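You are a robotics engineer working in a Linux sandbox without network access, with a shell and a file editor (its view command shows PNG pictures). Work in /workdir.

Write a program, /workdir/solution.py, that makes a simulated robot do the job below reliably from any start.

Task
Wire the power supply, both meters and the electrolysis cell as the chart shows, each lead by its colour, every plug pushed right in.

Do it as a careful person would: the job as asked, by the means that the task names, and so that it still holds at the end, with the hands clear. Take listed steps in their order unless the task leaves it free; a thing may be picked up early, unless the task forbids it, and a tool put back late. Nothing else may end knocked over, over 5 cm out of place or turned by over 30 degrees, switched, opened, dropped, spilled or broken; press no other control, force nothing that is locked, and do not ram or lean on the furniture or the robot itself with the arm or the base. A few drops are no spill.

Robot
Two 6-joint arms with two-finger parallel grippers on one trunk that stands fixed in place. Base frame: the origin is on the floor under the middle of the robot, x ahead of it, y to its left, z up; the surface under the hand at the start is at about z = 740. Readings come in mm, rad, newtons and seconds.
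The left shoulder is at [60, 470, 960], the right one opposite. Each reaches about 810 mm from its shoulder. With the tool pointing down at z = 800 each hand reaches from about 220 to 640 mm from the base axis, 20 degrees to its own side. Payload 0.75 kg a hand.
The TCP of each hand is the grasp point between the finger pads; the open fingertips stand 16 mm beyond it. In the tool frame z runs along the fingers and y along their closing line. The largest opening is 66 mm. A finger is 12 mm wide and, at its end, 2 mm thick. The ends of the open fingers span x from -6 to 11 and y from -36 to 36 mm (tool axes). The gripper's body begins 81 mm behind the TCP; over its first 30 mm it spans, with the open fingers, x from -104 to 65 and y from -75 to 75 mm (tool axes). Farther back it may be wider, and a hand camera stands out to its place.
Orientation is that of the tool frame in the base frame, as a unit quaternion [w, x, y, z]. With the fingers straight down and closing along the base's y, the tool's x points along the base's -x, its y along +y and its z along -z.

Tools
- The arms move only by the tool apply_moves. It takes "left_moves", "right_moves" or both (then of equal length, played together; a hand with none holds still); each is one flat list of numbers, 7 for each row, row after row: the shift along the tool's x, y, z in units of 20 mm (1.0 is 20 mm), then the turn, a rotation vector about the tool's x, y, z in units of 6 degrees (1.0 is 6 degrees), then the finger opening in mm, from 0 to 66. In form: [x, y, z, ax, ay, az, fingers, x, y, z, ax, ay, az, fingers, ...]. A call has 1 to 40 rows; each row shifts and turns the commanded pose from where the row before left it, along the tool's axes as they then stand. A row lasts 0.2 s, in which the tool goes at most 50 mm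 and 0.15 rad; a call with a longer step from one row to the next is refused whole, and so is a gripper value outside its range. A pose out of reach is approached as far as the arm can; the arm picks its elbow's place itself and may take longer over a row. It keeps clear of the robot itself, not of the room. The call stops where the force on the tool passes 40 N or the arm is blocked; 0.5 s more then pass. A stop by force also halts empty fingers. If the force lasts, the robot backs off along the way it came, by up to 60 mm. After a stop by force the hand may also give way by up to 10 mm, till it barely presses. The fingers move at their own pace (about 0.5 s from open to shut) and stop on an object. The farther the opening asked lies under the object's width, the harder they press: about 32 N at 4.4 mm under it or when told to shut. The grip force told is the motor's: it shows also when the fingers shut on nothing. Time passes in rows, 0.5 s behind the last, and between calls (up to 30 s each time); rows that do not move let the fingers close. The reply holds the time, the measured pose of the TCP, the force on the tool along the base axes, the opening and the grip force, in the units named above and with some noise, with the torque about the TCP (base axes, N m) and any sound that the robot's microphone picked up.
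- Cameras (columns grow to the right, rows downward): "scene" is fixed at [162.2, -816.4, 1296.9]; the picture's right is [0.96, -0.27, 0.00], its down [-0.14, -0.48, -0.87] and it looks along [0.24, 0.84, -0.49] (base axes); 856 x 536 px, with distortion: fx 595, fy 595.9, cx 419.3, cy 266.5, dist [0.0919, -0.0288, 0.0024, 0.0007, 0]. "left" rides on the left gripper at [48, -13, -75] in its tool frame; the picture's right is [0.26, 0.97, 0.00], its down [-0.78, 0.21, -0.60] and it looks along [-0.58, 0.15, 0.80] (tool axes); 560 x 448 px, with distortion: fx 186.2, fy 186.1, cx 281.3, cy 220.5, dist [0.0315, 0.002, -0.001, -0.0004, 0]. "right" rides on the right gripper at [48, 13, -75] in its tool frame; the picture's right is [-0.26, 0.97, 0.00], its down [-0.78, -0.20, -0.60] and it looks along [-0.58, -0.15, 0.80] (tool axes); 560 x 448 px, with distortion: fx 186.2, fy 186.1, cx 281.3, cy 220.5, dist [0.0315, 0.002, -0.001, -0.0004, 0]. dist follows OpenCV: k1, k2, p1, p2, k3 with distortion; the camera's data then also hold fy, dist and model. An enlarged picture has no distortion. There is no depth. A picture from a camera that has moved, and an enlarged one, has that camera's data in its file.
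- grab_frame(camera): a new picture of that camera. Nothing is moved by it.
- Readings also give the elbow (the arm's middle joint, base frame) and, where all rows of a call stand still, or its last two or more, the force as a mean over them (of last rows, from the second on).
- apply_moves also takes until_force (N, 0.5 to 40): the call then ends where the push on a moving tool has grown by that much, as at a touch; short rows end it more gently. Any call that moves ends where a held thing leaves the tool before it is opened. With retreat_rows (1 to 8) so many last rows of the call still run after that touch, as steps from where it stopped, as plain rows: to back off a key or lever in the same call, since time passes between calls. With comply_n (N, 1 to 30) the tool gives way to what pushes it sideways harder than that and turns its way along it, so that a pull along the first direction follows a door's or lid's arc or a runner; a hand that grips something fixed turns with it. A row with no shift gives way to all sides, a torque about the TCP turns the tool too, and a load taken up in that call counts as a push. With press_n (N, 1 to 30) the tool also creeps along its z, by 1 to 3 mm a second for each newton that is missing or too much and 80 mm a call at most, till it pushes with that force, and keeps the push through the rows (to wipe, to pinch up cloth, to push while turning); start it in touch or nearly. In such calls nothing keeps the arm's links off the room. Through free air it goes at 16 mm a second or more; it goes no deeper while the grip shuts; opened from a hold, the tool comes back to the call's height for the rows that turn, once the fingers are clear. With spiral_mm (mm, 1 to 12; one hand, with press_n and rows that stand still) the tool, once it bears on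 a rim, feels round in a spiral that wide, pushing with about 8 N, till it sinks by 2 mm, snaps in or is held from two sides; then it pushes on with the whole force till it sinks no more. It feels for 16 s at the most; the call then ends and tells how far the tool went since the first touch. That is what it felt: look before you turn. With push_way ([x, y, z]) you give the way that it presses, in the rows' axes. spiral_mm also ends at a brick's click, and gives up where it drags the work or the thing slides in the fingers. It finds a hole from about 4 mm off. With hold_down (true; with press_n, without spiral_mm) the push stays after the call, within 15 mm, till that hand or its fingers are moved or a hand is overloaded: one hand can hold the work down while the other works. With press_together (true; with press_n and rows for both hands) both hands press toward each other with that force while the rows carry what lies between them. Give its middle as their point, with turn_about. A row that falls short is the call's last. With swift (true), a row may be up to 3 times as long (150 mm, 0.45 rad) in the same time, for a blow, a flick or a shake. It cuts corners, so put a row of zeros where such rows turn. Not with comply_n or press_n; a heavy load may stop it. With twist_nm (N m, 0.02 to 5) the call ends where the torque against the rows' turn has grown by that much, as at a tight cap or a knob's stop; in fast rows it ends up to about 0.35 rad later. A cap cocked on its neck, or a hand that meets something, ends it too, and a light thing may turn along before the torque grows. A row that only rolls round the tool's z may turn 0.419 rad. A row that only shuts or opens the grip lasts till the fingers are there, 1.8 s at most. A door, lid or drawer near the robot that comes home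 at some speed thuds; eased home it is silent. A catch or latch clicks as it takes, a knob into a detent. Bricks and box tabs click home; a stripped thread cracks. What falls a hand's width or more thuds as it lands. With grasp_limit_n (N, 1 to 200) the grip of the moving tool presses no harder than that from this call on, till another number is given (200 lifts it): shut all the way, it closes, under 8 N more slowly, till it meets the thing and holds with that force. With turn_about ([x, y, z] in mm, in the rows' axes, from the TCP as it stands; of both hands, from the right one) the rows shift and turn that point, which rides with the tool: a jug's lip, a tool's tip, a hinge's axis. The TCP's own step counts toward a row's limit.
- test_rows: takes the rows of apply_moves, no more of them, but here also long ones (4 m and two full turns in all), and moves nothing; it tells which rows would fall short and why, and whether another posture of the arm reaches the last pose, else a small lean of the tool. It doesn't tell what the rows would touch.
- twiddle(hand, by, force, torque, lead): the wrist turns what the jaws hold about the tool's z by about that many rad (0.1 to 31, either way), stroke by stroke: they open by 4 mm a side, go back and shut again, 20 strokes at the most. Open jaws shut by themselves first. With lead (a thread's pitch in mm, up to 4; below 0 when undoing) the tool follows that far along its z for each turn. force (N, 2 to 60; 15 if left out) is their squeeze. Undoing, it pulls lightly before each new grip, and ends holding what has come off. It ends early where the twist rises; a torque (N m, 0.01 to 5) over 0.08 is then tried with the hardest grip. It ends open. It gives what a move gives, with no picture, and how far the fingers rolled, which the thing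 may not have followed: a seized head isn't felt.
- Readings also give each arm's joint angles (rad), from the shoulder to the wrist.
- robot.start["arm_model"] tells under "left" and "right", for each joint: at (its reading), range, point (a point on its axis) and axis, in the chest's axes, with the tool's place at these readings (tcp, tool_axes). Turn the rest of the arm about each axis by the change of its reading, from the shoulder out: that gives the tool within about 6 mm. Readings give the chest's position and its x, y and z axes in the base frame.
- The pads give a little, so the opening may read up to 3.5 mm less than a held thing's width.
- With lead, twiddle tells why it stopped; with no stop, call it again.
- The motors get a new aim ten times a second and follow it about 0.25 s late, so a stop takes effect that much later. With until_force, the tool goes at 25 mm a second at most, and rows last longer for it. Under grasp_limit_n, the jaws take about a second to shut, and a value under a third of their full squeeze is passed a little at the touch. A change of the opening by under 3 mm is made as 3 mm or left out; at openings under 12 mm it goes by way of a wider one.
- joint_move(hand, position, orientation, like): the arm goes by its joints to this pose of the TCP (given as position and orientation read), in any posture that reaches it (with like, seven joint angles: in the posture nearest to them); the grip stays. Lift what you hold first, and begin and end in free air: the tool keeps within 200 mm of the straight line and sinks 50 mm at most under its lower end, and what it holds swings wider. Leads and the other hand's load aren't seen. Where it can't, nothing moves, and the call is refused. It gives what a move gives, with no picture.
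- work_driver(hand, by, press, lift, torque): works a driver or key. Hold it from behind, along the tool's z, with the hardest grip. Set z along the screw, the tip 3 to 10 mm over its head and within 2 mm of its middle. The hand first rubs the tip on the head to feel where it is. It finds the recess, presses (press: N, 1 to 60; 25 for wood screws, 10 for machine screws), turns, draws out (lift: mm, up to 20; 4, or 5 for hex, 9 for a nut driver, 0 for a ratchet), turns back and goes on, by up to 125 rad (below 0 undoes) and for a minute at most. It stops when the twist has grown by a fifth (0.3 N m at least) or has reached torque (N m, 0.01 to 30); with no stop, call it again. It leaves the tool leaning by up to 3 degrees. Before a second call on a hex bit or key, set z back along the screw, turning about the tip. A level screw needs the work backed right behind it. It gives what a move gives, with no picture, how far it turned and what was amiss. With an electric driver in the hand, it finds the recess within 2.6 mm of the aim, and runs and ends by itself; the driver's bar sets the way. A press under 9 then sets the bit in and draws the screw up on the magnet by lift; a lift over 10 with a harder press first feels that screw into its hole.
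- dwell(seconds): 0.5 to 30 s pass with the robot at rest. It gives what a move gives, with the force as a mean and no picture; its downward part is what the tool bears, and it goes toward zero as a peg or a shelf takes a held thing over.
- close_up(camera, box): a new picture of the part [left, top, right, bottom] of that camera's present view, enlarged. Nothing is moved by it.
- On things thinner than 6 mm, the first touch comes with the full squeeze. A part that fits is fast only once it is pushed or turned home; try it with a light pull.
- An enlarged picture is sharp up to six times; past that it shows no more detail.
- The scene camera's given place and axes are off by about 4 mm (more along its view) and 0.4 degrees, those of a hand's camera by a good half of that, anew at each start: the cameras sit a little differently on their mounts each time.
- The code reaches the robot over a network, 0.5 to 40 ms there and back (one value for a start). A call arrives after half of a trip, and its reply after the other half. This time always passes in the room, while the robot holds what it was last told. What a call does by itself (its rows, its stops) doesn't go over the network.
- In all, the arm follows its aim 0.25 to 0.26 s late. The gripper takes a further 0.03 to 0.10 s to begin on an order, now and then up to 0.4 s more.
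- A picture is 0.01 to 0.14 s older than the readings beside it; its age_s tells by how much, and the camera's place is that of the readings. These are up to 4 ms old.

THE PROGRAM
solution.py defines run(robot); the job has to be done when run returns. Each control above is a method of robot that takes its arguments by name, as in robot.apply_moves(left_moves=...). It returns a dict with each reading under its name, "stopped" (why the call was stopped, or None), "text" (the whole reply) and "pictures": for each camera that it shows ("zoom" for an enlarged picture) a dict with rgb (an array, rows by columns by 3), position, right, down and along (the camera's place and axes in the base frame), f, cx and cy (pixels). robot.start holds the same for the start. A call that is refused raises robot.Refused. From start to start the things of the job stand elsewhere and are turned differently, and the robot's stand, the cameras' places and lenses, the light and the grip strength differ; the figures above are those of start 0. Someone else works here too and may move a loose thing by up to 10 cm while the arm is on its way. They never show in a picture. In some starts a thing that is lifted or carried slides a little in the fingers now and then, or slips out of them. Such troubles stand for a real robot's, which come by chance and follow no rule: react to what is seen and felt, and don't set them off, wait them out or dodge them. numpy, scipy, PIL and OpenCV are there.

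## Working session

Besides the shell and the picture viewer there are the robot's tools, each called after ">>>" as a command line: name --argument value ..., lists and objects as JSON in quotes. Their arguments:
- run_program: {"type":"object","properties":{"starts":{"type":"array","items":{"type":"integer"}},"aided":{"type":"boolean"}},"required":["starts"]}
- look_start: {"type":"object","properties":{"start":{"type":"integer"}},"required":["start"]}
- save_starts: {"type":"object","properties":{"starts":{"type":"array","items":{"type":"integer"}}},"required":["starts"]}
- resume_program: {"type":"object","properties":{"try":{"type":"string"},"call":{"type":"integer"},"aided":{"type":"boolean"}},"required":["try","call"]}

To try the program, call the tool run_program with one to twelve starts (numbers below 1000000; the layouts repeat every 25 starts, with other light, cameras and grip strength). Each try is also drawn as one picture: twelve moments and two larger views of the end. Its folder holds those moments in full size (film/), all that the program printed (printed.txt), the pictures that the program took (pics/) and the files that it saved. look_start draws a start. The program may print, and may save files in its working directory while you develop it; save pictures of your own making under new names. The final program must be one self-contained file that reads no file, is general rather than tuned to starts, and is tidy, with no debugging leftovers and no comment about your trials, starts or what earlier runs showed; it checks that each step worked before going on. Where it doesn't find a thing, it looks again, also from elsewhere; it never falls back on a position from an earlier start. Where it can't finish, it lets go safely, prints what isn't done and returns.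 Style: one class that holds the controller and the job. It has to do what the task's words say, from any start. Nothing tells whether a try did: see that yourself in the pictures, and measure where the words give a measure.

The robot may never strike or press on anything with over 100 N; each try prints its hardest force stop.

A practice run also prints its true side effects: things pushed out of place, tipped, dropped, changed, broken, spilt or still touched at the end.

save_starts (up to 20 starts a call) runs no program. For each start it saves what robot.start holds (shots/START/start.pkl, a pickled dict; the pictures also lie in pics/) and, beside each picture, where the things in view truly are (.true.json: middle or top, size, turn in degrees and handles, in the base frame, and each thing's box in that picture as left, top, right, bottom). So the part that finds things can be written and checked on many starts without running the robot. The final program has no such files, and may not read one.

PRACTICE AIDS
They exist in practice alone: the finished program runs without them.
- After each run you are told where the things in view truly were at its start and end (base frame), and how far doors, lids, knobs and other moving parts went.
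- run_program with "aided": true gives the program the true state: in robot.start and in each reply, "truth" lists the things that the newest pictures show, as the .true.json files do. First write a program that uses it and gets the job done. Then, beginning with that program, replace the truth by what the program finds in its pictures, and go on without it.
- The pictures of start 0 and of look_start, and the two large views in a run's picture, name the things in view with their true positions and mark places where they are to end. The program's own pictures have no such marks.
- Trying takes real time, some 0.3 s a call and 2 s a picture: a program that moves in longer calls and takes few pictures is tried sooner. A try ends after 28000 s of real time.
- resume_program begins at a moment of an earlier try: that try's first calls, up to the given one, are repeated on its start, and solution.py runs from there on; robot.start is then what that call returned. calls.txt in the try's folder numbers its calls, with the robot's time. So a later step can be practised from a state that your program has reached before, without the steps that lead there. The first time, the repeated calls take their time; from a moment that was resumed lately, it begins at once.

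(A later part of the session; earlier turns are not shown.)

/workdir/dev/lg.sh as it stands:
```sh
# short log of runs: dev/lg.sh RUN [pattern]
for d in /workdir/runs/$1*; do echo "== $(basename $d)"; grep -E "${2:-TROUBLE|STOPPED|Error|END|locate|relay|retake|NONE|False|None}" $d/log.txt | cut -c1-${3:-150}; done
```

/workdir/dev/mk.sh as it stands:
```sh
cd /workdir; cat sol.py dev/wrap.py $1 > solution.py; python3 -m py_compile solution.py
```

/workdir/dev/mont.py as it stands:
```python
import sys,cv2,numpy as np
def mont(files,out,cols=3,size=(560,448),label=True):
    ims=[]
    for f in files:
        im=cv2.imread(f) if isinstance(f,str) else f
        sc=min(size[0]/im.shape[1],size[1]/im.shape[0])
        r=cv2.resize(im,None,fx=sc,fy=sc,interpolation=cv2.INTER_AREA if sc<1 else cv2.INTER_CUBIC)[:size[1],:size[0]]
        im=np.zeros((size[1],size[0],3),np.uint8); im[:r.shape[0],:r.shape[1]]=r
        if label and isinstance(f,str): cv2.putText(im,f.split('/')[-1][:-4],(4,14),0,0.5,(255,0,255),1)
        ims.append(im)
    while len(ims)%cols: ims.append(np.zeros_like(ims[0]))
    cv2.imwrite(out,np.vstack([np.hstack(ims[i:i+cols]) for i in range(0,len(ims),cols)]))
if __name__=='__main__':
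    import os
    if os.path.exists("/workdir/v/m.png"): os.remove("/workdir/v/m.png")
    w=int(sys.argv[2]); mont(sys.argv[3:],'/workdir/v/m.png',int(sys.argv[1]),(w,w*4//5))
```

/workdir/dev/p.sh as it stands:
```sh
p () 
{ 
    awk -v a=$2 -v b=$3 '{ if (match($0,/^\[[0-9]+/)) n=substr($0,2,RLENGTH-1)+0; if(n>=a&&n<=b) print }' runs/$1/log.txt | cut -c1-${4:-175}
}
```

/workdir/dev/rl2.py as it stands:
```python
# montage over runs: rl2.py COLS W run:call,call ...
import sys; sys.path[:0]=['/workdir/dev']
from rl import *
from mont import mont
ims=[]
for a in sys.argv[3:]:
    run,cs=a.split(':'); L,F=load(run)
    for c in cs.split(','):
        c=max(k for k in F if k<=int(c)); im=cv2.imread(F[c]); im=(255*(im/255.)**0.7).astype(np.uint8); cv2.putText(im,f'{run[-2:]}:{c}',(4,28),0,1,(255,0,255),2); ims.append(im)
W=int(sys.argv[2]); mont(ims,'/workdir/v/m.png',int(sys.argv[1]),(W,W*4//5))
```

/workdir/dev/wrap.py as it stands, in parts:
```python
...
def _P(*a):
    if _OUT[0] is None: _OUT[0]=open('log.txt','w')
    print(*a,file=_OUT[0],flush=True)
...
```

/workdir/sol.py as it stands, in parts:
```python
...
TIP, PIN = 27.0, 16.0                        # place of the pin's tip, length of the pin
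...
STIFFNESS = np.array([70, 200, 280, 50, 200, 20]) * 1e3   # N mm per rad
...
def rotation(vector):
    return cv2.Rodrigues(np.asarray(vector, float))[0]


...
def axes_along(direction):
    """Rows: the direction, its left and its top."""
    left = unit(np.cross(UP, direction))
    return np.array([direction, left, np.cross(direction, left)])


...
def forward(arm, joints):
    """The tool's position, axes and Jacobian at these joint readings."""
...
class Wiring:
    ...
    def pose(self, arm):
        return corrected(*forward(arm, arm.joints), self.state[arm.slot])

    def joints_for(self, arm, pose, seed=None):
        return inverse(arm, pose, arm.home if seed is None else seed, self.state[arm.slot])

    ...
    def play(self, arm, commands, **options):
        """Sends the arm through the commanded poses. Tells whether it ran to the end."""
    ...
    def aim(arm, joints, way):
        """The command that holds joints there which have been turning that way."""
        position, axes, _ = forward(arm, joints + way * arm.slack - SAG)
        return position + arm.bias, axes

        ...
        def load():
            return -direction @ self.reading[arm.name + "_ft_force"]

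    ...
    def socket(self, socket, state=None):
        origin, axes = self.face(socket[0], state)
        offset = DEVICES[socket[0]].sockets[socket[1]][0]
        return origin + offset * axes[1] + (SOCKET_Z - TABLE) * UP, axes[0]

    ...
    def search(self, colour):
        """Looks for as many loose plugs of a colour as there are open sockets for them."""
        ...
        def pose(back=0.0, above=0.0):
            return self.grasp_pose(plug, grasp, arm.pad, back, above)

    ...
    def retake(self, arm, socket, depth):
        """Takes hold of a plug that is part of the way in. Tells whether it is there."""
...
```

```bash
cd /workdir && sh dev/lg.sh 026 "TROUBLE|STOPPED|Error|END|locate|retake|NONE|None|push \(.*False|rim" 125; . dev/p.sh; grep -E "plan_relay|enter|take |search|TROUBLE|sight_loose" runs/026_start21/log.txt | awk '{ if (match($0,/^\[[0-9]+/)) n=substr($0,2,RLENGTH-1)+0; if(n>480) print }' | cut -c1-200 | head -40
```

```text
== 026_start10
   STOPPED 177 stopped in row 5 (right hand): the arm was blocked; the commanded pose is n
   STOPPED 178 stopped in row 5 (right hand): the arm was blocked; the commanded pose is n
[179 274s] push ('cell', 2) calls 11 snapped False
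[180 274s] sight_sockets NONE [('cell', 2)] moved [0. 0. 0.] hand [0. 0. 0.] now [ 540.5 -102.7    0. ] true [ 536. -103.] 0
[196 293s] retake right ('cell', 2)
[327 458s] push ('cell', 3) calls 11 snapped False
[328 458s] sight_sockets NONE [('cell', 3)] moved [0. 0. 0.] hand [0. 0. 0.] now [ 541.7 -102.8    0. ] true [ 536. -103.] 0
[343 475s] retake right ('cell', 3)
[354 492s] push ('cell', 3) calls 11 snapped False
[369 510s] retake right ('cell', 3)
[380 526s] push ('cell', 3) calls 11 snapped False
[395 544s] retake right ('cell', 3)
   STOPPED 406 stopped in row 5 (right hand): the arm was blocked; the commanded pose is n
[407 562s] push ('cell', 3) calls 12 snapped False
[462] TROUBLE the green plug can't be taken as planned
[466] TROUBLE the green plug can't be taken as planned
   STOPPED 539 stopped in row 5 (right hand): the arm was blocked; the commanded pose is n
[596 874s] sight_sockets NONE [('ammeter', 1)] moved [0. 0. 0.] hand [0. 0. 0.] now [534.7  77.9   0. ] true [532.2  64.8] 5
[600 880s] sight_sockets NONE [('ammeter', 1)] moved [0. 0. 0.] hand [0. 0. 0.] now [534.7  77.9   0. ] true [527.   65.9] 2
[616 892s] learn_from_rim depth 0.1 nearer 0.021
[637 911s] learn_from_rim depth 4.1 nearer 0.060
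   STOPPED 663 stopped in row 5 (right hand): the arm was blocked; the commanded pose is n
   STOPPED 664 stopped in row 5 (right hand): the arm was blocked; the commanded pose is n
[743] TROUBLE the yellow plug can't be taken as planned
[932 1285s] retake right ('cell', 3)
END 10 calls 963 real 1380
== 026_start109
[119 191s] sight_sockets NONE [('cell', 1)] moved [0. 0. 0.] hand [0. 0. 0.] now [520.8 -95.9   3.8] true [ 523.1 -111.1] 3
   STOPPED 130 stopped in row 5 (right hand): the arm was blocked; the commanded pose is n
[205 306s] sight_sockets NONE [('ammeter', 0), ('ammeter', 1)] moved [0. 0. 0.] hand [0. 0. 0.] now [526.4  98.7   0.5] true 
[209 309s] locate ammeter sup 506.0,256.5,-6.3 amm 517.3,79.4,-0.4 cel 533.1,-97.7,0.9 vol 535.7,-273.5,0.5
[518 696s] push ('supply', 0) calls 12 snapped False
[534 716s] retake left ('supply', 0)
[674] TROUBLE the blue plug can't be taken as planned
END 10 calls 757 real 1120
== 026_start11
[143 213s] sight_sockets NONE [('cell', 1)] moved [0. 0. 0.] hand [0. 0. 0.] now [595.9 -62.    0.6] true [585. -53.] 1
   STOPPED 339 stopped in row 5 (left hand): the arm was blocked; the commanded pose is no
   STOPPED 340 stopped in row 5 (left hand): the arm was blocked; the commanded pose is no
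   STOPPED 341 stopped in row 5 (left hand): the arm was blocked; the commanded pose is no
[527 727s] sight_sockets NONE [('cell', 2)] moved [0. 0. 0.] hand [0. 0. 0.] now [590.8 -57.6   0.9] true [586. -51.] 0
END 10 calls 713 real 1086
== 026_start123
   STOPPED 169 stopped in row 4 (right hand): the force on the tool passed its limit at 44
   STOPPED 170 stopped in row 3 (right hand): the force on the tool passed its limit at 54
[171 241s] push ('voltmeter', 0) calls 13 snapped False
[172 241s] sight_sockets NONE [('voltmeter', 0)] moved [0. 0. 0.] hand [0. 0. 0.] now [ 503.  -290.8   -0. ] true [ 487. -293
[178 249s] sight_sockets NONE [('voltmeter', 0)] moved [0. 0. 0.] hand [0. 0. 0.] now [ 503.  -290.8   -0. ] true [ 483. -295
[192 261s] sight_sockets NONE [('voltmeter', 0)] moved [0. 0. 0.] hand [0. 0. 0.] now [ 490.9 -292.3    0.2] true [ 486. -294
   STOPPED 200 stopped in row 5 (right hand): the force on the tool passed its limit at 40
   STOPPED 201 stopped in row 4 (right hand): the force on the tool passed its limit at 47
   STOPPED 202 stopped in row 3 (right hand): the force on the tool passed its limit at 46
   STOPPED 203 stopped in row 3 (right hand): the force on the tool passed its limit at 52
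   STOPPED 204 stopped in row 3 (right hand): the force on the tool passed its limit at 42
   STOPPED 326 stopped in row 5 (left hand): the arm was blocked; the commanded pose is no
[634] TROUBLE the blue plug can't be taken as planned
END 10 calls 749 real 1104
== 026_start16
[600 798s] sight_sockets NONE [('supply', 0)] moved [0. 0. 0.] hand [0. 0. 0.] now [479.2 192.5   3.6] true [481.1 190.8] 4
END 10 calls 701 real 1030
== 026_start17
   STOPPED 99 stopped in row 5 (left hand): the arm was blocked; the commanded pose is no
[151 222s] sight_sockets NONE [('cell', 0)] moved [0. 0. 0.] hand [0. 0. 0.] now [541.5  65.8   0.1] true [536.  62.] 0
[156 228s] sight_sockets NONE [('cell', 0)] moved [0. 0. 0.] hand [0. 0. 0.] now [541.4  65.9   0. ] true [536.  62.] 0
[446 594s] sight_sockets NONE [('cell', 2)] moved [0. 0. 0.] hand [0. 0. 0.] now [540.2  65.7   0.4] true [536.  62.] 0
   STOPPED 449 stopped in row 5 (right hand): the arm was blocked; the commanded pose is n
END 10 calls 684 real 1058
== 026_start19
[262 360s] sight_sockets NONE [('cell', 2)] moved [0. 0. 0.] hand [0. 0. 0.] now [535.4 -52.7   0.1] true [535. -53.] 0
END 10 calls 686 real 1025
== 026_start21
   STOPPED 101 stopped in row 5 (left hand): the arm was blocked; the commanded pose is no
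   STOPPED 102 stopped in row 5 (left hand): the arm was blocked; the commanded pose is no
[103 165s] push ('cell', 0) calls 12 snapped False
[119 183s] retake left ('cell', 0)
[629] TROUBLE something is in the fingers' way at the green plug
[632] TROUBLE a plug lies where no hand can take it
[650] TROUBLE something is in the fingers' way at the green plug
[681] TROUBLE the green plug can't be taken as planned
[740] TROUBLE the fingers didn't close on the plug alone
[759] TROUBLE something is in the fingers' way at the green plug
[788] TROUBLE the fingers didn't close on the plug alone
[818] TROUBLE the fingers didn't close on the plug alone
[852] TROUBLE the fingers didn't close on the plug alone
[864] TROUBLE the green plug can't be taken as planned
   STOPPED 865 stopped in row 9 (right hand): the force on the tool passed its limit at 42
[865] TROUBLE the right arm was stopped
   STOPPED 866 stopped in row 7 (right hand): the force on the tool passed its limit at 40
[866] TROUBLE the right arm was stopped
    (_EXP or Wiring.run)(w); _P('END',len(w.home),'calls',r.n,'real',round(_tm.time()-t))
    if _TRUTH['n']>=_MAXT: raise RuntimeError('too many troubles')
RuntimeError: too many troubles
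[485 664s] enter black ('cell', 2) roll 0 tip [15.9 -0.9 -1.2]
[493 678s] search blue calls 3 [ 360.6 -200.1  745.9] h-24.6 p-0.1 true [365.0, -196.0, 746.0] h-25 p0 | [ 402.4 -109.1  745.9] h-24.7 p-0.1 true [407.0, -105.0, 746.0] h-25 p0
[497 687s] sight_loose blue [ 366.6 -202.8  746. ] h-25.5 p-0.1 true [365.0, -196.0, 746.0] h-25 p0 
[513 706s] take right blue (25, 0, 0, 0) width 10.6 grip 24.9
[544 739s] enter blue ('voltmeter', 1) roll 0 tip [16.4  1.1 -1.2]
[551 748s] search blue calls 2 [423.4 -84.4 745.9] h25.2 p-0.2 true [429.0, -77.0, 746.0] h25 p0
[555 757s] sight_loose blue [426.1 -83.5 743.5] h24.5 p-0.1 true [429.0, -77.0, 746.0] h25 p0 
[571 776s] take right blue (25, 0, 0, 0) width 10.6 grip 24.5
[603 811s] enter blue ('cell', 3) roll -10 tip [16.1  0.3 -0.6]
[611 826s] search green calls 3 [485.9  77.1 745.9] h43.1 p-0.2 true [486.0, 82.0, 746.0] h43 p0
[611 826s] plan_relay ('voltmeter', 0) right (38, -25, 16, 0) from [485.9  77.1 745.9] h43.1 p-0.2 to [441.3 -90.7 746. ] h0.0 p0.0
[614 843s] sight_loose green [485.4  77.6 739.4] h43.4 p-0.4 true [486.0, 82.0, 746.0] h43 p0 
[629] TROUBLE something is in the fingers' way at the green plug
[632 871s] search green calls 3 [486.6  77.2 745.9] h42.1 p-0.2 true [487.0, 82.0, 746.0] h42 p0
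[632] TROUBLE a plug lies where no hand can take it
[632 871s] plan_relay ('voltmeter', 0) right (38, 0, 0, -6) from [486.6  77.2 745.9] h42.1 p-0.2 to [441.3 -90.7 746. ] h0.0 p0.0
[635 888s] sight_loose green [483.6  78.  741.4] h42.3 p0.1 true [487.0, 82.0, 746.0] h42 p0 
[650] TROUBLE something is in the fingers' way at the green plug
[653 917s] search green calls 3 [488.   76.5 745.9] h39.8 p-0.2 true [488.0, 81.0, 746.0] h40 p0
[653 917s] plan_relay ('voltmeter', 0) left (25, -42, 0, 0) from [488.   76.5 745.9] h39.8 p-0.2 to [371.3 -23.9 746. ] h0.0 p0.0
[655 947s] sight_loose green [484.8  75.5 744.6] h40.0 p0.1 true [488.0, 81.0, 746.0] h40 p0 
[670 966s] take left green (25, -42, 0, 0) width 10.9 grip 24.4
[677 984s] search green calls 3 [481.3  24.  746. ] h20.9 p0.0 true [469.0, 27.0, 775.0] h20 p0
[681] TROUBLE the green plug can't be taken as planned
[681 994s] plan_relay ('voltmeter', 0) right (48, 0, 0, 0) from [478.   24.7 752.5] h23.4 p-18.4 to [441.3 -74.6 746. ] h0.0 p0.0
[685 1006s] sight_loose green [469.2  21.9 766.7] h19.3 p-10.7 true [469.0, 27.0, 775.0] h20 p0 OVERLAIN
[701 1025s] take right green (48, 0, 0, 0) width 9.2 grip 25.1
[707 1036s] search green calls 2 [428.5 -46.2 746.1] h43.2 p0.1 true [420.0, -39.0, 775.0] h42 p-1
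[717 1058s] sight_loose green [420.6 -33.3 765.9] h41.7 p0.1 true [420.0, -39.0, 775.0] h42 p0 OVERLAIN
[717 1058s] plan_relay ('voltmeter', 0) right (25, 0, 0, 0) from [420.6 -33.3 765.9] h41.7 p0.1 to [440.9 -79.7 746. ] h0.0 p0.0
[719 1066s] sight_loose green [420.3 -33.9 767. ] h41.8 p0.1 true [420.0, -39.0, 775.0] h42 p0 OVERLAIN
[740] TROUBLE the fingers didn't close on the plug alone
[744 1095s] search green calls 2 [429.9 -32.4 746.1] h41.7 p0.0 true [420.0, -39.0, 775.0] h41 p0
[744 1095s] plan_relay ('voltmeter', 0) right (25, 0, 0, 7) from [429.9 -32.4 746.1] h41.7 p0.0 to [440.9 -79.2 746. ] h0.0 p0.0
[752 1115s] sight_loose green [422.4 -32.4 768.5] h38.0 p-15.5 true [420.0, -39.0, 775.0] h41 p1 OVERLAIN
[759] TROUBLE something is in the fingers' way at the green plug
[761 1134s] search green calls 2 [430.7 -32.7 746.1] h42.0 p0.0 true [420.0, -39.0, 775.0] h41 p0
[761 1134s] plan_relay ('voltmeter', 0) right (25, 0, 0, -6) from [430.7 -32.7 746.1] h42.0 p0.0 to [440.9 -79.4 746. ] h0.0 p0.0
[767 1147s] sight_loose green [420.2 -33.5 767.5] h41.0 p0.1 true [420.0, -39.0, 775.0] h41 p0 OVERLAIN
[788] TROUBLE the fingers didn't close on the plug alone
```

View /workdir/runs/026_start21/film.png

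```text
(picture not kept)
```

```bash
cd /workdir && grep -E "plan_relay|enter|take |search|TROUBLE|sight_loose" runs/026_start21/log.txt | awk '{ if (match($0,/^\[[0-9]+/)) n=substr($0,2,RLENGTH-1)+0; if(n<480) print }' | grep -v "take \|sight_loose.*p0 $" | cut -c1-200 | sed 's/ true \[[^]]*\] h[-0-9]* p[-0-9]*//g'; python3 - <<'E'
import pickle
L=pickle.load(open('/workdir/runs/026_start21/log.pkl','rb'))
for c in range(666,679):
    o=L[c][2]; print(c,L[c][0],o['left_position'],o['left_ft_force'],[(t['name'][:6],t['centre'],t['yaw']) for t in o.get('truth',[]) if t['name'] in('green plug','electrolysis cell')])
print([c for c in range(len(L)) if L[c][0]=='close_up' and (c<60 or 600<c<680)])
E
```

```text
[31 61s] search black calls 5 [431.7 -57.1 746. ] h-2.6 p-0.0 | [443.3 339.9 746. ] h-2.7 p-0.1
[33 65s] search green calls 2 [485.5  87.5 745.9] h2.3 p-0.3 | [483.  200.  745.9] h3.0 p-0.3
[36 74s] search blue calls 3 [ 403.  -109.9  745.9] h-24.6 p-0.2 | [ 361.8 -201.1  745.8] h-24.3 p-0.2
[39 82s] search yellow calls 3 [346.3 200.8 745.9] h17.9 p-0.0 | [380.4 109.7 745.9] h17.2 p-0.1
[43 91s] search red calls 4 [463.3 398.2 745.9] h10.9 p-0.2 | [445.8 499.6 746. ] h10.9 p-0.1
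[47 101s] sight_loose yellow [376.3 105.1 741.7] h16.7 p0.0 
[104 165s] enter yellow ('cell', 0) roll 0 tip [13.6 -0.5 -0.5]
[131 200s] search yellow calls 2 [349.2 217.4 745.9] h68.9 p0.1
[135 208s] search green calls 4 [482.9 195.3 745.9] h1.7 p-0.2 | [486.1  85.3 745.9] h0.8 p-0.2
[185 266s] enter green ('cell', 1) roll 0 tip [16.8 -0.4 -0.5]
[192 275s] search green calls 2 [480.9  81.7 745.9] h16.0 p-0.3
[194 280s] search yellow calls 2 [335.9 218.9 745.9] h79.0 p0.1
[246 345s] enter yellow ('ammeter', 1) roll 0 tip [17.  -0.2 -0.6]
[253 356s] search red calls 2 [462.  398.2 745.9] h10.7 p-0.3 | [443.2 496.8 745.9] h10.8 p-0.2
[304 416s] enter red ('ammeter', 0) roll 0 tip [16.6 -0.4 -1. ]
[311 426s] search red calls 2 [431.  485.8 745.9] h60.4 p-0.0
[317 442s] search black calls 6 [425.9 -58.7 745.9] h-0.8 p-0.3 | [439.8 336.9 745.8] h-1.0 p-0.4
[367 502s] enter black ('supply', 0) roll 0 tip [17.   0.2  0.6]
[375 516s] search black calls 3 [425.6 -60.  745.9] h-13.1 p-0.3
[378 524s] search red calls 3 [437.2 480.9 745.9] h58.6 p-0.0
[429 588s] enter red ('supply', 1) roll 0 tip [16.3 -0.3 -0.6]
[437 602s] search black calls 3 [425.5 -60.1 745.8] h-14.3 p-0.3
666 apply_moves [471.4, 70.1, 760.1] [-1.2, -0.6, 6.9] [('green ', [525.0, 73.0, 775.0], -90.0), ('green ', [489.0, 81.0, 746.0], -53.0), ('electr', [596.0, 47.0, 814.0], -90.0)]
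667 apply_moves [471.4, 70.4, 760.1] [-2.8, 1.0, 6.3] [('green ', [525.0, 73.0, 775.0], -90.0), ('green ', [497.0, 78.0, 746.0], -82.0), ('electr', [596.0, 47.0, 814.0], -90.0)]
668 apply_moves [471.6, 70.3, 760.2] [-1.5, 2.8, 3.9] [('green ', [525.0, 73.0, 775.0], -90.0), ('green ', [498.0, 76.0, 746.0], -88.0), ('electr', [596.0, 47.0, 814.0], -90.0)]
669 apply_moves [451.7, 53.0, 786.0] [5.2, -3.9, -5.5] [('green ', [524.0, 73.0, 776.0], -89.0), ('green ', [478.0, 59.0, 772.0], -88.0), ('electr', [596.0, 47.0, 814.0], -90.0)]Traceback (most recent call last):
  File "<stdin>", line 4, in <module>
KeyError: 'left_position'
```

```bash
cd /workdir && python3 - <<'E'
import pickle
L=pickle.load(open('/workdir/runs/026_start21/log.pkl','rb'))
for c in range(669,677):
    o=L[c][2]; print(c,L[c][0],o.get('left_position'),o.get('left_ft_force'),[(t['name'][:6],t['centre'],t['yaw']) for t in o.get('truth',[]) if t['name'] in('green plug','electrolysis cell')])
print([c for c in range(len(L)) if L[c][0]=='close_up' and (25<c<48 or 125<c<200 or 600<c<680)])
E
cd dev; python3 rl2.py 4 400 026s21:33,39,131,135,192,194,611,614,655,670,677,681
```

```text
669 apply_moves [451.7, 53.0, 786.0] [5.2, -3.9, -5.5] [('green ', [524.0, 73.0, 776.0], -89.0), ('green ', [478.0, 59.0, 772.0], -88.0), ('electr', [596.0, 47.0, 814.0], -90.0)]
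670 close_up None None [('green ', [524.0, 73.0, 776.0], -89.0), ('green ', [478.0, 59.0, 772.0], -88.0), ('electr', [596.0, 47.0, 814.0], -90.0)]
671 apply_moves [373.4, -16.1, 783.8] [4.4, 0.2, 1.9] [('green ', [470.0, 27.0, 775.0], -70.0), ('green ', [401.0, -8.0, 771.0], -85.0), ('electr', [546.0, 28.0, 814.0], -69.0)]
672 apply_moves [374.2, -17.0, 764.6] [5.7, 1.0, 2.7] [('green ', [469.0, 27.0, 774.0], -70.0), ('green ', [402.0, -9.0, 752.0], -85.0), ('electr', [546.0, 28.0, 814.0], -69.0)]
673 apply_moves [371.9, -17.9, 763.8] [5.5, 0.0, 3.9] [('green ', [469.0, 27.0, 774.0], -70.0), ('green ', [400.0, -23.0, 746.0], -113.0), ('electr', [546.0, 28.0, 814.0], -69.0)]
674 apply_moves [362.6, -13.5, 800.3] [8.9, -7.1, -4.9] [('green ', [469.0, 27.0, 775.0], -71.0), ('green ', [398.0, -24.0, 746.0], -116.0), ('electr', [546.0, 28.0, 814.0], -69.0)]
675 apply_moves [287.3, 373.7, 985.7] [-0.2, -1.5, -0.8] [('green ', [469.0, 27.0, 775.0], -70.0), ('green ', [398.0, -25.0, 746.0], -117.0)]
676 apply_moves [287.3, 373.8, 985.8] [-0.4, 0.6, -1.1] [('green ', [469.0, 27.0, 775.0], -70.0), ('green ', [398.0, -25.0, 746.0], -117.0), ('electr', [546.0, 28.0, 814.0], -69.0)]
[26, 29, 31, 33, 36, 39, 41, 43, 45, 47, 128, 129, 131, 133, 135, 137, 139, 155, 158, 160, 161, 166, 175, 180, 189, 190, 192, 194, 196, 198, 607, 608, 611, 614, 632, 635, 653, 655, 670, 677, 679]
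```

View /workdir/v/m.png

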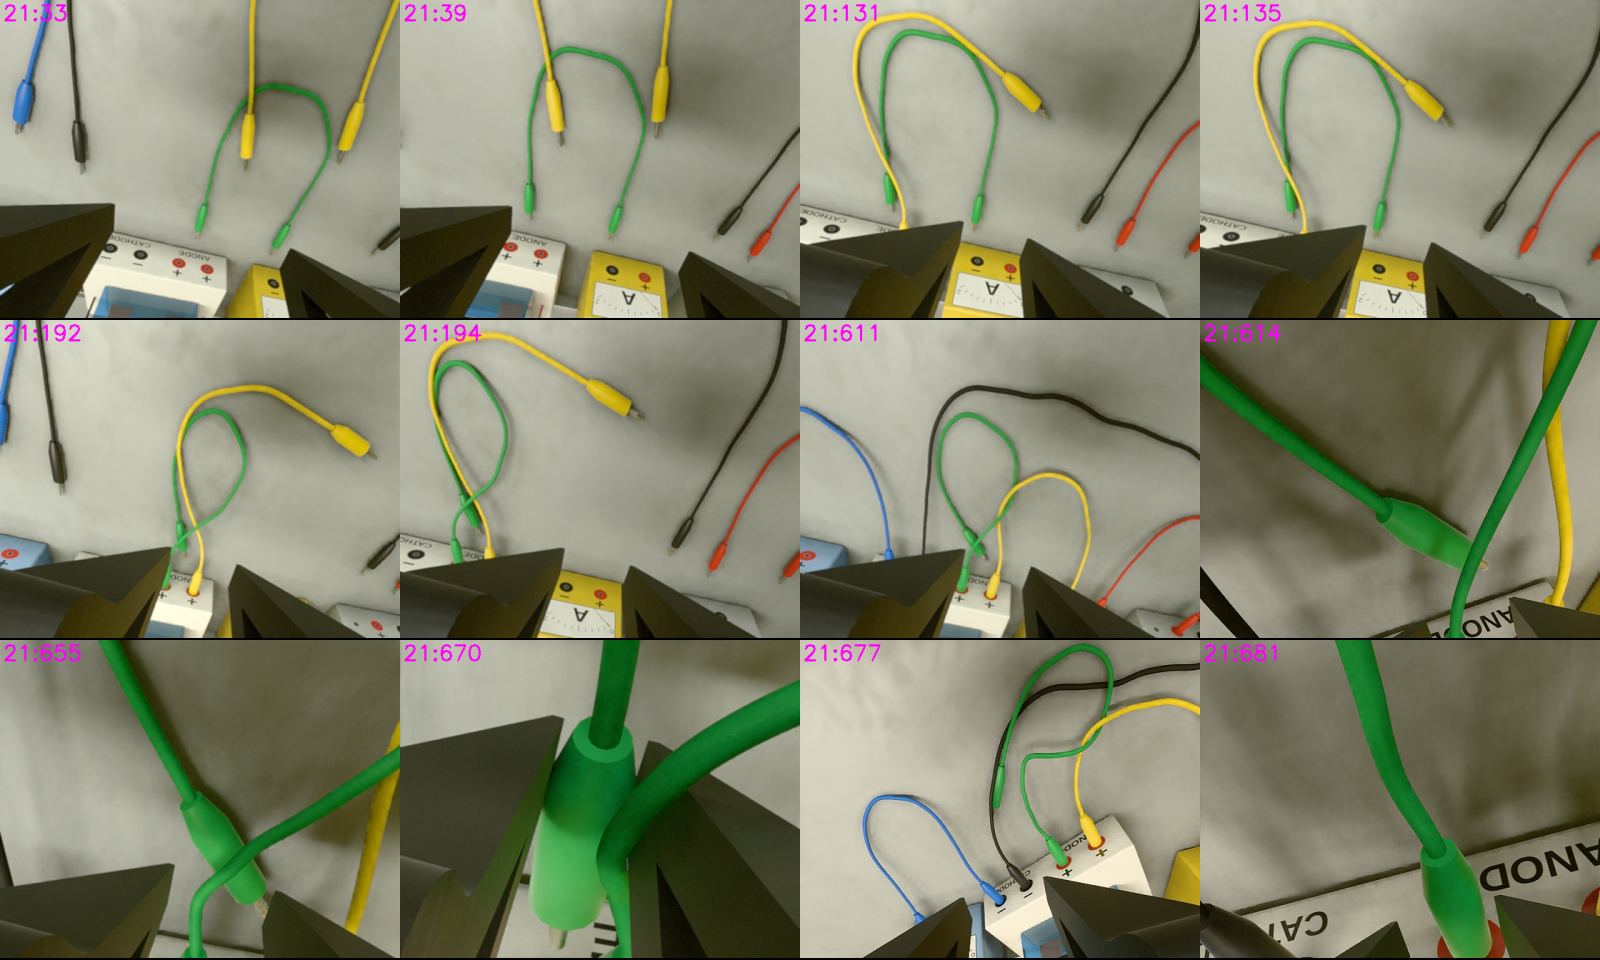

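```bash
cd /workdir && . dev/p.sh; p 026_start123 140 206 200 | sed 's/moved.*now/now/; s/play //' | cut -c1-150 | awk 'NR%1==0' | grep -v "^\[1[78][3-9]\|^\[18[0-9]" | head -70
```

```text
[140 206s] tip [-6.8 -0.7  0.6] h4.0 F [-3.8, -1.2, 1.8] w 10.8 true [444.0, -280.0, 777.0] h5 p1 true [ 480.1 -300.2] 4
[141 206s] tip [-4.2 -0.8  0.6] h4.0 F [-3.8, -2.8, 0.8] w 10.8 true [446.0, -280.0, 777.0] h5 p1 true [ 480.1 -300.2] 4
[142 206s] sight_sockets [('vol', 0, 0.58)] now [ 483.2 -297.8    4.3] true [ 480.1 -300.2] 4
[143 207s] tip [-2.6 -0.5  1.7] h4.1 F [-4.1, -1.7, 1.3] w 10.8 true [448.0, -279.0, 778.0] h5 p1 true [ 480.1 -300.2] 4
[144 208s] tip [-0.1  0.5  0.9] h4.2 F [-3.5, -1.0, 1.6] w 10.8 true [450.0, -278.0, 777.0] h5 p1 true [ 480.1 -300.2] 4
[145 209s] tip [1.6 0.1 0.9] h4.1 F [-4.7, -0.8, 0.6] w 10.8 true [452.0, -278.0, 777.0] h5 p1 true [ 480.1 -300.2] 4
[146 210s] tip [ 2.1 -0.3  0.1] h4.4 F [-4.0, -1.2, 1.4] w 10.8 true [453.0, -279.0, 776.0] h5 p1 true [ 480.1 -300.2] 4
[147 210s] tip [ 2.9 -0.3 -0.7] h4.2 F [-5.5, -2.1, -0.2] w 10.8 true [453.0, -279.0, 776.0] h5 p1 true [ 480.1 -300.2] 4
[148 211s] tip [ 3.1 -0.3 -0.8] h4.1 F [-7.8, -2.2, 0.4] w 10.8 true [453.0, -279.0, 776.0] h5 p1 true [ 480.1 -300.2] 4
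[149 212s] tip [ 3.6  0.5 -1.1] h4.4 F [-8.1, -2.9, -1.5] w 10.8 true [454.0, -278.0, 775.0] h5 p0 true [ 481.1 -300.2] 4
[150 212s] sight_sockets [('vol', 0, 0.57)] now [ 484.  -297.3    4.4] true [ 481.1 -300.2] 4
[151 213s] tip [ 4.2 -0.4 -1. ] h4.3 F [-6.6, -0.8, -0.6] w 10.8 true [456.0, -278.0, 775.0] h5 p0 true [ 481.1 -300.2] 4
[152 215s] tip [ 6.5  0.3 -0.6] h4.6 F [-7.6, -1.1, -2.3] w 10.8 true [457.0, -277.0, 776.0] h5 p-1 true [ 481.1 -298.1] 3
[153 216s] tip [ 9.4  1.5 -0.5] h4.0 F [-4.5, -0.8, -2.1] w 10.8 true [460.0, -275.0, 776.0] h5 p-1 true [ 483.  -297.1] 2
[154 218s] tip [11.9  2.8  0.4] h2.9 F [-5.6, 0.6, -1.6] w 10.8 true [463.0, -273.0, 776.0] h4 p-1 true [ 485. -295.] 1
[155 220s] tip [14.9  2.8 -0.1] h2.0 F [-4.1, -0.9, -0.4] w 10.8 true [466.0, -273.0, 776.0] h3 p-2 true [ 485. -295.] 1
[156 221s] tip [16.9  4.2 -0.4] h2.3 F [-8.2, -1.0, 2.6] w 10.8 true [468.0, -271.0, 776.0] h3 p-2 true [ 486. -294.] 0
[157 222s] tip [16.7  4.3 -0.3] h2.1 F [-1.9, -1.3, -2.9] w 10.8 true [468.0, -271.0, 776.0] h3 p-2 true [ 486. -294.] 0
[157 222s] push light('voltmeter', 0) calls 7 snapped False
[158 222s] sight_sockets [('vol', 0, 0.5)] now [ 488.8 -291.6    2. ] true [ 486. -294.] 0
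[159 224s] tip [11.8 -0.2 -0.9] h1.9 F [-6.5, 0.0, 3.5] w 10.8 true [468.0, -271.0, 776.0] h2 p-2 true [ 486. -294.] 0
[160 225s] tip [11.7 -0.3 -0.9] h1.6 F [-11.6, -2.1, 3.5] w 10.8 true [468.0, -270.0, 776.0] h2 p-2 true [ 486. -294.] 0
[161 227s] tip [11.9 -0.1 -1.1] h1.8 F [-10.6, -0.9, 2.6] w 10.8 true [468.0, -270.0, 776.0] h2 p-2 true [ 486. -294.] 0
[162 228s] tip [11.9 -0.2 -1.1] h1.7 F [-11.7, -0.9, 3.1] w 10.8 true [468.0, -270.0, 776.0] h2 p-2 true [ 486. -294.] 0
[163 230s] tip [12.  -0.2 -1.1] h1.8 F [-15.2, -1.3, 2.5] w 10.8 true [468.0, -270.0, 776.0] h2 p-2 true [ 486. -294.] 0
[164 232s] tip [12.2 -0.1 -1.1] h1.9 F [-15.2, -0.4, 3.3] w 10.8 true [468.0, -271.0, 776.0] h2 p-2 true [ 486. -294.] 0
[165 233s] tip [12.3 -0.2 -1. ] h1.9 F [-16.8, -1.0, -0.8] w 10.8 true [468.0, -271.0, 776.0] h2 p-2 true [ 486. -294.] 0
[166 235s] tip [13.8 -0.2  0.2] h1.8 F [-16.7, -0.5, -1.9] w 10.8 true [468.0, -270.0, 777.0] h2 p-3 true [ 486. -294.] 0
[167 236s] tip [17.5  0.   2.7] h1.5 F [-18.3, -0.2, -0.1] w 10.8 true [468.0, -270.0, 778.0] h1 p-4 true [ 486. -294.] 0
[168 238s] tip [24.5 -1.3  3.5] h-0.7 F [-16.6, 0.0, 0.9] w 10.8 true [470.0, -270.0, 777.0] h0 p-3 true [ 486. -294.] 0
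   STOPPED 169 stopped in row 4 (right hand): the force on the tool passed its limit at 44
[169 239s] tip [26.1 -0.6  6.2] h-0.9 F [-6.6, -2.7, 5.9] w 10.8 true [472.0, -269.0, 779.0] h0 p-3 true [ 487. -293.] 0
   STOPPED 170 stopped in row 3 (right hand): the force on the tool passed its limit at 54
[170 240s] tip [26.6 -0.5  6.6] h-0.9 F [-7.8, -2.1, 6.7] w 10.8 true [472.0, -269.0, 780.0] h0 p-2 true [ 487. -293.] 0
[171 241s] tip [26.1 -0.4  6.5] h-1.0 F [-5.0, -1.7, 1.1] w 10.8 true [472.0, -269.0, 780.0] h-1 p-3 true [ 487. -293.] 0
[171 241s] push ('voltmeter', 0) calls 13 snapped False
[172 241s] sight_sockets NONE [('voltmeter', 0)] now [ 503.  -290.8   -0. ] true [ 487. -293.] 0
[190 260s] tip [14.2  1.6  0.1] h-0.1 F [-14.2, -3.6, 5.6] w 10.8 true [469.0, -270.0, 775.0] h0 p-1 true [ 486. -294.] 0
[191 261s] tip [14.1  1.7  0.2] h-0.1 F [-5.5, -2.3, 2.0] w 10.8 true [469.0, -270.0, 775.0] h0 p-1 true [ 486. -294.] 0
[191 261s] push light('voltmeter', 0) calls 5 snapped False
[192 261s] sight_sockets NONE [('voltmeter', 0)] now [ 490.9 -292.3    0.2] true [ 486. -294.] 0
[193 262s] tip [11.1  0.5  0.3] h0.1 F [-17.6, -5.4, 4.5] w 10.8 true [470.0, -270.0, 776.0] h0 p-1 true [ 486. -294.] 0
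[194 264s] tip [11.2  0.6  0.3] h0.1 F [-16.4, -3.3, 4.6] w 10.8 true [470.0, -270.0, 776.0] h0 p-1 true [ 486. -294.] 0
[195 265s] tip [11.4  0.4  0.4] h0.2 F [-18.7, -4.7, 6.4] w 10.8 true [470.0, -270.0, 776.0] h0 p-1 true [ 486. -294.] 0
[196 267s] tip [11.7  0.4  0.3] h0.2 F [-21.5, -4.9, 7.8] w 10.8 true [470.0, -270.0, 776.0] h0 p-1 true [ 486. -294.] 0
[197 268s] tip [12.1  0.4  0.5] h0.2 F [-25.6, -5.5, 8.3] w 10.8 true [470.0, -270.0, 776.0] h0 p-1 true [ 486. -294.] 0
[198 270s] tip [12.3  0.4  0.7] h0.2 F [-26.9, -5.8, 11.3] w 10.8 true [470.0, -270.0, 776.0] h0 p-1 true [ 486. -294.] 0
[199 272s] tip [12.6  0.2  0.9] h0.2 F [-31.0, -7.1, 12.7] w 10.8 true [471.0, -270.0, 777.0] h0 p-1 true [ 486. -294.] 0
   STOPPED 200 stopped in row 5 (right hand): the force on the tool passed its limit at 40
[200 273s] tip [11.3  1.2  0.8] h-0.2 F [-4.9, -1.8, -0.1] w 10.8 true [470.0, -269.0, 776.0] h-1 p-1 true [ 486. -294.] 0
   STOPPED 201 stopped in row 4 (right hand): the force on the tool passed its limit at 47
[201 274s] tip [14.5  1.1  3.7] h-0.1 F [-7.4, -2.8, 5.2] w 10.8 true [473.0, -270.0, 779.0] h-1 p-1 true [ 487. -294.] 0
   STOPPED 202 stopped in row 3 (right hand): the force on the tool passed its limit at 46
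[202 275s] tip [14.9  1.2  4.1] h-0.1 F [-6.6, -1.0, 5.9] w 10.8 true [473.0, -269.0, 780.0] h-1 p-1 true [ 487. -294.] 0
   STOPPED 203 stopped in row 3 (right hand): the force on the tool passed its limit at 52
   TEXT 203 ['heard: snap']
[203 276s] tip [16.8  1.2  6.5] h0.0 F [-8.3, -4.0, 7.6] w 10.8 true [475.0, -269.0, 782.0] h-1 p-1 true [ 488. -294.] 0
   STOPPED 204 stopped in row 3 (right hand): the force on the tool passed its limit at 42
[204 278s] tip [16.7  1.5  6.6] h-0.1 F [-9.4, -4.3, 6.6] w 10.8 true [475.0, -269.0, 782.0] h-1 p-1 true [ 488. -294.] 0
[205 278s] tip [16.4  1.6  6.8] h-0.2 F [-7.6, -3.9, 1.6] w 10.8 true [475.0, -269.0, 782.0] h-1 p-1 true [ 488. -294.] 0
[205 278s] push ('voltmeter', 0) calls 13 snapped True
[205 278s] enter green ('voltmeter', 0) roll 0 tip [16.4  1.3  6.8]
[206 280s] tip [15.6  3.3  6.8] h-0.3 F [-5.7, -0.9, -0.8] w 23.8 true [475.0, -269.0, 781.0] h-1 p-2 true [ 487. -294.] 0
```

```bash
cd /workdir && cat > dev/t49.py <<'E'
# firm pushes: strokes, force readings
import sys,re,glob,numpy as np
np.set_printoptions(precision=0,suppress=True)
R=[]
for f in sorted(sum([glob.glob(f'/workdir/runs/{r}_*/log.txt') for r in sys.argv[1].split(',')],[])):
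    L=[l for l in open(f).read().split('\n') if not l.startswith('   ')]
    for i,l in enumerate(L):
        m=re.search(r'\] (take|retake) (\w)',l)
        if m: arm=m[2]; kind=m[1]
        m=re.search(r'\] take \w+ \w+ \((\d+)',l)
        if m: tilt=m[1]
        m=re.search(r"\[(\d+) .*push \('(\w+)', (\d)\) calls (\d+) snapped (\w+)",l)
        if not m: continue
        n=int(m[4]); S=[re.search(r'tip \[(.*?)\] h(\S+) F \[(.*?)\].*?true \[(.*?)\] h(\S+) p(\S+) true \[(.*?)\] (\S+)',x) for x in L[i-n:i]]
        if not all(S) or n<3: continue
        F=np.array([s[3].split(', ') for s in S],float); k=max(0,n-4 if m[5]=='True' else n-2); s=S[k]
        R.append((n,m[5]=='True',F[k,0],F[k,1]*(1 if arm=='l' else -1),F[k,2],float(s[5])-float(s[8]),float(s[6])))
        if n>=int(sys.argv[2]): print(f.split('/')[-2][4:],m[1],arm,kind[0],tilt,m[2][:4],m[3],'n',n,m[5][0],'F',F[k],'relaxed',F[-1],'dh',R[-1][5],'p',R[-1][6],'tip',s[1],'at',s[4])
R=np.array(R); print(np.bincount(R[:,0].astype(int)))
np.set_printoptions(precision=1)
for n in np.unique(R[:,0]): B=R[R[:,0]==n]; print(n,len(B),B[:,2:].mean(0),B[:,2:].std(0))
E
python3 dev/t49.py 026 10
```

```text
start10 179 r t 25 cell 2 n 11 F F [ 5.  3. -3.] relaxed [ 4.  3. -6.] dh 1.0 p -2.0 tip 15.  -0.4 -0.5 at 522.0, -129.0, 776.0
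start10 327 r t 25 cell 3 n 11 F F [-20.   2.   2.] relaxed [-1. -0.  2.] dh 1.0 p -1.0 tip 15.4 -1.  -0.6 at 523.0, -170.0, 776.0
start10 354 r r 25 cell 3 n 11 F F [-25.  -4.   4.] relaxed [-3. -2.  3.] dh 1.0 p -2.0 tip 16.8 -0.5  0.2 at 523.0, -169.0, 776.0
start10 380 r r 25 cell 3 n 11 F F [-24.  -2.   5.] relaxed [-3. -2.  3.] dh 1.0 p -1.0 tip 15.7 -0.5 -0.2 at 523.0, -170.0, 776.0
start10 407 r r 25 cell 3 n 12 F F [-1. -0.  2.] relaxed [-4. -1.  4.] dh 1.0 p -1.0 tip 21.   0.4  0.7 at 523.0, -170.0, 775.0
start10 542 r t 25 cell 1 n 10 T F [2. 4. 0.] relaxed [ 3.  3. -5.] dh 1.0 p -2.0 tip 15.  -0.2 -0.2 at 523.0, -78.0, 776.0
start109 518 l t 15 supp 0 n 12 F F [-26.   6.   4.] relaxed [ 1. -1.  3.] dh 3.0 p -2.0 tip 19.6  4.9 -0.1 at 513.0, 291.0, 776.0
start109 601 r t 20 cell 2 n 12 T F [-19.  -2.   3.] relaxed [ 0. -0. -2.] dh 1.0 p -2.0 tip 13.9 -0.6 -0.3 at 521.0, -137.0, 776.0
start11 343 l t 30 cell 0 n 10 T F [ 1. -1. -2.] relaxed [-3.  3. -8.] dh 1.0 p -2.0 tip 14.   0.   0.1 at 573.0, 15.0, 776.0
start11 471 l t 20 supp 1 n 10 T F [-16.   3.   1.] relaxed [ 6. -2.  1.] dh 0.0 p -2.0 tip 23.3 -3.   0.7 at 569.0, 299.0, 776.0
start11 593 r t 25 volt 1 n 10 T F [-16.  -2.  -1.] relaxed [ 1.  2. -1.] dh -3.0 p -1.0 tip 17.8  4.   1.8 at 568.0, -258.0, 779.0
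start123 171 r t 15 volt 0 n 13 F F [-8. -2.  7.] relaxed [-5. -2.  1.] dh 0.0 p -2.0 tip 26.6 -0.5  6.6 at 472.0, -269.0, 780.0
start123 205 r t 15 volt 0 n 13 T F [-7. -1.  6.] relaxed [-8. -4.  2.] dh -1.0 p -1.0 tip 14.9  1.2  4.1 at 473.0, -269.0, 780.0
start123 328 l t 25 amme 1 n 10 T F [-20.   6.   1.] relaxed [-5.  7. -1.] dh 2.0 p -1.0 tip 12.7 -1.7 -0.5 at 471.0, 63.0, 775.0
start16 100 r t 25 cell 1 n 11 T F [-10.   2.  -3.] relaxed [ 2.  1. -5.] dh 0.0 p -1.0 tip 17.5  0.3 -0.2 at 473.0, -127.0, 776.0
start16 361 r t 15 volt 0 n 11 T F [-20.  -1.   0.] relaxed [-6. -2.  2.] dh 0.0 p -3.0 tip 13.  -0.4 -0.4 at 470.0, -331.0, 776.0
start21 103 l t 25 cell 0 n 12 F F [ 2. -3.  2.] relaxed [ 4. -2. -6.] dh -1.0 p -2.0 tip 15.7 -0.3 -1.3 at 520.0, 114.0, 776.0
[ 0  0  0  0  7 23 13 10  2  6  5  6  4  2]
4.0 7 [-12.1   5.2   3.8  -0.1  -0.4] [3.6 4.5 1.7 0.8 0.7]
5.0 23 [-12.5   3.3   3.3  -0.1  -0.2] [3.1 2.3 1.4 0.8 0.9]
6.0 13 [-13.6   4.2   1.8  -0.1  -0.5] [2.9 3.3 2.  0.8 0.9]
7.0 10 [-12.3   1.7   0.8  -0.7  -0.6] [3.3 3.1 1.9 0.6 1.1]
8.0 2 [-10.6  -0.7  -0.2   0.5  -1.5] [2.5 2.  2.  0.5 0.5]
9.0 6 [-14.2   0.1  -0.1   0.3  -0.7] [3.  0.8 1.9 0.7 1.6]
10.0 5 [-9.7  1.1 -0.2  0.2 -1.6] [9.5 3.2 1.  1.7 0.5]
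11.0 6 [-15.6  -0.1   1.    0.7  -1.7] [10.2  2.6  3.1  0.5  0.7]
12.0 4 [-11.1   1.2   2.7   1.   -1.8] [11.7  3.3  0.9  1.4  0.4]
13.0 2 [-7.2  1.6  6.3 -0.5 -1.5] [0.6 0.6 0.4 0.5 0.5]
```

```bash
cd /workdir
. dev/p.sh; p 026_start10 312 345 140 | sed 's/moved.*now/now/; s/play //' | cut -c1-125; cat dev/e9.py | head -20
cat > dev/e10.py <<'E'
_RESUME=('026_start10',333)
def _stroke(w,arm,so,axes,loads,point,roll=0,pitch=0):
    mouth,inward=w.socket(so); tip=arm.held[0]+TIP*arm.held[1]; A=axes_along(inward); C=[]
    for l in loads:
        goal=rotation(np.radians(l[3:6] if len(l)>3 else [0,0,0])@A)@axes
        joints=w.joints_for(arm,(point+2*inward-goal@tip,goal),arm.joints); J=forward(arm,joints)[2]
        way=np.sign(np.linalg.lstsq(J,np.r_[inward,0,0,0],rcond=None)[0]); load=np.array(l[:3],float)@A
        C.append(w.aim(arm,joints+J.T@np.r_[load,np.cross(goal@tip,load)]/STIFFNESS,way))
    _P('   loads',loads[-1]); w.play(arm,C)
def _EXP(w):
    arm=w.arms[1]; so=('cell',3); w.retake(arm,so,13.5); w.snapped=False
    p,axes=w.pose(arm); point=p+axes@(arm.held[0]+TIP*arm.held[1]); _P('bias',arm.bias,'slack',arm.slack*1e3)
    for l in([10,0,0],[18,0,0],[18,0,-3],[18,0,-6],[18,0,-9],[18,0,0],[18,-4,0],[18,-8,0],[18,4,0],[18,8,0],[18,0,0],[18,0,4],[18,0,0,6,0,0],[18,0,0,-6,0,0],[22,0,-4]):
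        _stroke(w,arm,so,axes,[l]*2,point)
        if w.snapped: break
E
sh dev/mk.sh dev/e10.py; python3 -c "
import pickle; S=pickle.load(open('/workdir/runs/026_start10/snap.pkl','rb')); print([k for k in S if isinstance(k,int) and 300<k<345])"
```

```text
[312 438s] tip [ 7.8 -0.  -0.4] h-0.0 F [-7.2, -3.4, 0.0] w 10.6 true [516.0, -170.0, 775.0] h1 p-1 true [ 536. -103.] 0
[313 439s] tip [ 9.7 -0.1 -0.5] h-0.1 F [-8.0, -3.9, 2.3] w 10.6 true [518.0, -170.0, 775.0] h1 p-1 true [ 536. -103.] 0
[314 441s] tip [10.7 -0.2 -0.2] h0.2 F [-10.9, -4.7, 1.1] w 10.6 true [519.0, -170.0, 775.0] h1 p-1 true [ 536. -103.] 0
[315 442s] tip [10.6  0.1 -0.2] h0.2 F [-1.4, -1.2, -1.4] w 10.6 true [519.0, -170.0, 775.0] h1 p-1 true [ 536. -103.] 0
[315 442s] push light('cell', 3) calls 4 snapped False
[316 442s] sight_sockets [('cel', 3, 0.44)] now [ 538.  -102.8   -0.1] true [ 536. -103.] 0
[317 443s] tip [11.4 -0.5 -0.6] h-0.2 F [-13.1, -4.2, 2.5] w 10.6 true [520.0, -169.0, 776.0] h1 p-1 true [ 536. -103.] 0
[318 445s] tip [11.8 -0.6 -0.6] h0.0 F [-12.4, -3.5, 2.7] w 10.6 true [520.0, -170.0, 776.0] h1 p-1 true [ 536. -103.] 0
[319 446s] tip [12.3 -0.5 -0.4] h-0.0 F [-14.3, -3.3, 1.6] w 10.6 true [521.0, -170.0, 776.0] h1 p-1 true [ 536. -103.] 0
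[320 448s] tip [13.3 -0.7 -0.3] h0.1 F [-15.0, -4.3, -0.6] w 10.6 true [522.0, -170.0, 775.0] h1 p-1 true [ 536. -103.] 0
[321 450s] tip [13.9 -0.6 -0.7] h0.3 F [-18.3, -5.0, 1.4] w 10.6 true [522.0, -170.0, 775.0] h1 p-1 true [ 536. -103.] 0
[322 451s] tip [14.4 -0.6 -0.6] h0.1 F [-18.0, -5.4, -0.3] w 10.6 true [523.0, -170.0, 775.0] h1 p-1 true [ 536. -103.] 0
[323 453s] tip [14.6 -0.7 -0.6] h-0.2 F [-19.9, -2.8, 4.9] w 10.6 true [523.0, -170.0, 776.0] h1 p-1 true [ 536. -103.] 0
[324 454s] tip [14.6 -0.8 -0.6] h-0.1 F [-20.9, -3.5, 4.3] w 10.6 true [523.0, -170.0, 776.0] h1 p-1 true [ 536. -103.] 0
[325 456s] tip [14.6 -0.8 -0.6] h-0.0 F [-23.2, -3.2, 4.1] w 10.6 true [523.0, -170.0, 776.0] h1 p-1 true [ 536. -103.] 0
[326 457s] tip [15.4 -1.  -0.6] h-0.1 F [-19.6, 1.7, 2.1] w 10.6 true [523.0, -170.0, 776.0] h1 p-1 true [ 536. -103.] 0
[327 458s] tip [14.8 -0.2 -0.2] h-0.1 F [-1.4, -0.1, 1.7] w 10.6 true [523.0, -169.0, 776.0] h1 p-1 true [ 536. -103.] 0
[327 458s] push ('cell', 3) calls 11 snapped False
[328 458s] sight_sockets NONE [('cell', 3)] now [ 541.7 -102.8    0. ] true [ 536. -103.] 0
[328 458s] enter blue ('cell', 3) roll 0 tip [11.  -0.2 -0.2]
[329 460s] tip [11.  -0.1 -0. ] h-0.1 F [-0.8, -0.4, 0.0] w 23.6 true [522.0, -169.0, 775.0] h1 p-1 true [ 536. -103.] 0
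[332 464s] sight_sockets [('cel', 2, 0.67), ('cel', 3, 0.69)] now [ 537.  -103.2   -0.1] true [
[333 464s] sight_plugged blue ('cell', 3) depth 13.9 true [522.0, -169.0, 775.0] h1 p-1
[336 469s] sight_sockets [('cel', 3, 0.71)] now [ 537.2 -102.6   -0.1] true [ 536. -103.] 0
[342 474s] set_grip {'grasp_limit_n': 15} pad [ 517.5 -166.6  775.5] F [-6.2, -4.7, 2.8] w 11.0 14.9
[343 475s] set_grip {'grasp_limit_n': 200} pad [ 517.5 -166.5  775.5] F [-6.1, -4.9, 2.7] w 10.7 28.7
[343 475s] retake right ('cell', 3)
[344 477s] tip [14.1 -0.1 -0.1] h0.0 F [-11.2, -3.0, 2.6] w 10.7 true [522.0, -169.0, 775.0] h0 p-1 true [ 536. -103.] 0
[345 478s] tip [14.3 -0.3 -0.3] h0.1 F [-14.1, -4.7, 4.9] w 10.7 true [522.0, -169.0, 775.0] h1 p-1 true [ 536. -103.] 0
def extra(o): return [x for x in o['text'].split('\n') if not x.startswith(('left_','right_','chest','clock','left joints','right joints'))]
def run(robot):
    d=Dev(robot); h='left'; d.g[h]=0; K=Kin(pickle.load(open('/workdir/shots/0/start.pkl','rb')),h)
    S=np.array([522,243.2,776.]); a=np.array([1,-0.017,0])
    d.cmd[h]=(np.array([481.7,246.7,787.2]),ori(30,0))
    d.call('grab_frame',camera=h)
    def plug():
        t=max(d.plugs('red'),key=lambda t:t['centre'][2]); y=np.radians(t['yaw']+90); e=np.radians(90-t['tilt'])
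        return (np.array(t['centre'])+27*np.array([np.cos(y),np.sin(y),0])-S).round(1).tolist(),t['yaw']+90,t['tilt'],[(t['centre'][:2],t['yaw']) for t in d.last['truth'] if t['name']=='power supply']
    def show(o): print(d.pose(h)[0].round(1),'e',(d.cmd[h][0]-d.pose(h)[0]).round(),'F',o[h+'_ft_force'],plug(),extra(o))
    way=[float(x) for x in d.cmd[h][1].T@a]
    for k in (dict(press_n=22,spiral_mm=3),dict(press_n=22),dict(press_n=25,comply_n=2),dict(press_n=30,spiral_mm=2)):
        o=d.call('apply_moves',left_moves=[0.]*7*8,push_way=way,**k); print(o['clock'],round(d.dt)); show(o)
    d.save()
[303, 311, 316, 328, 332, 333, 336]
```

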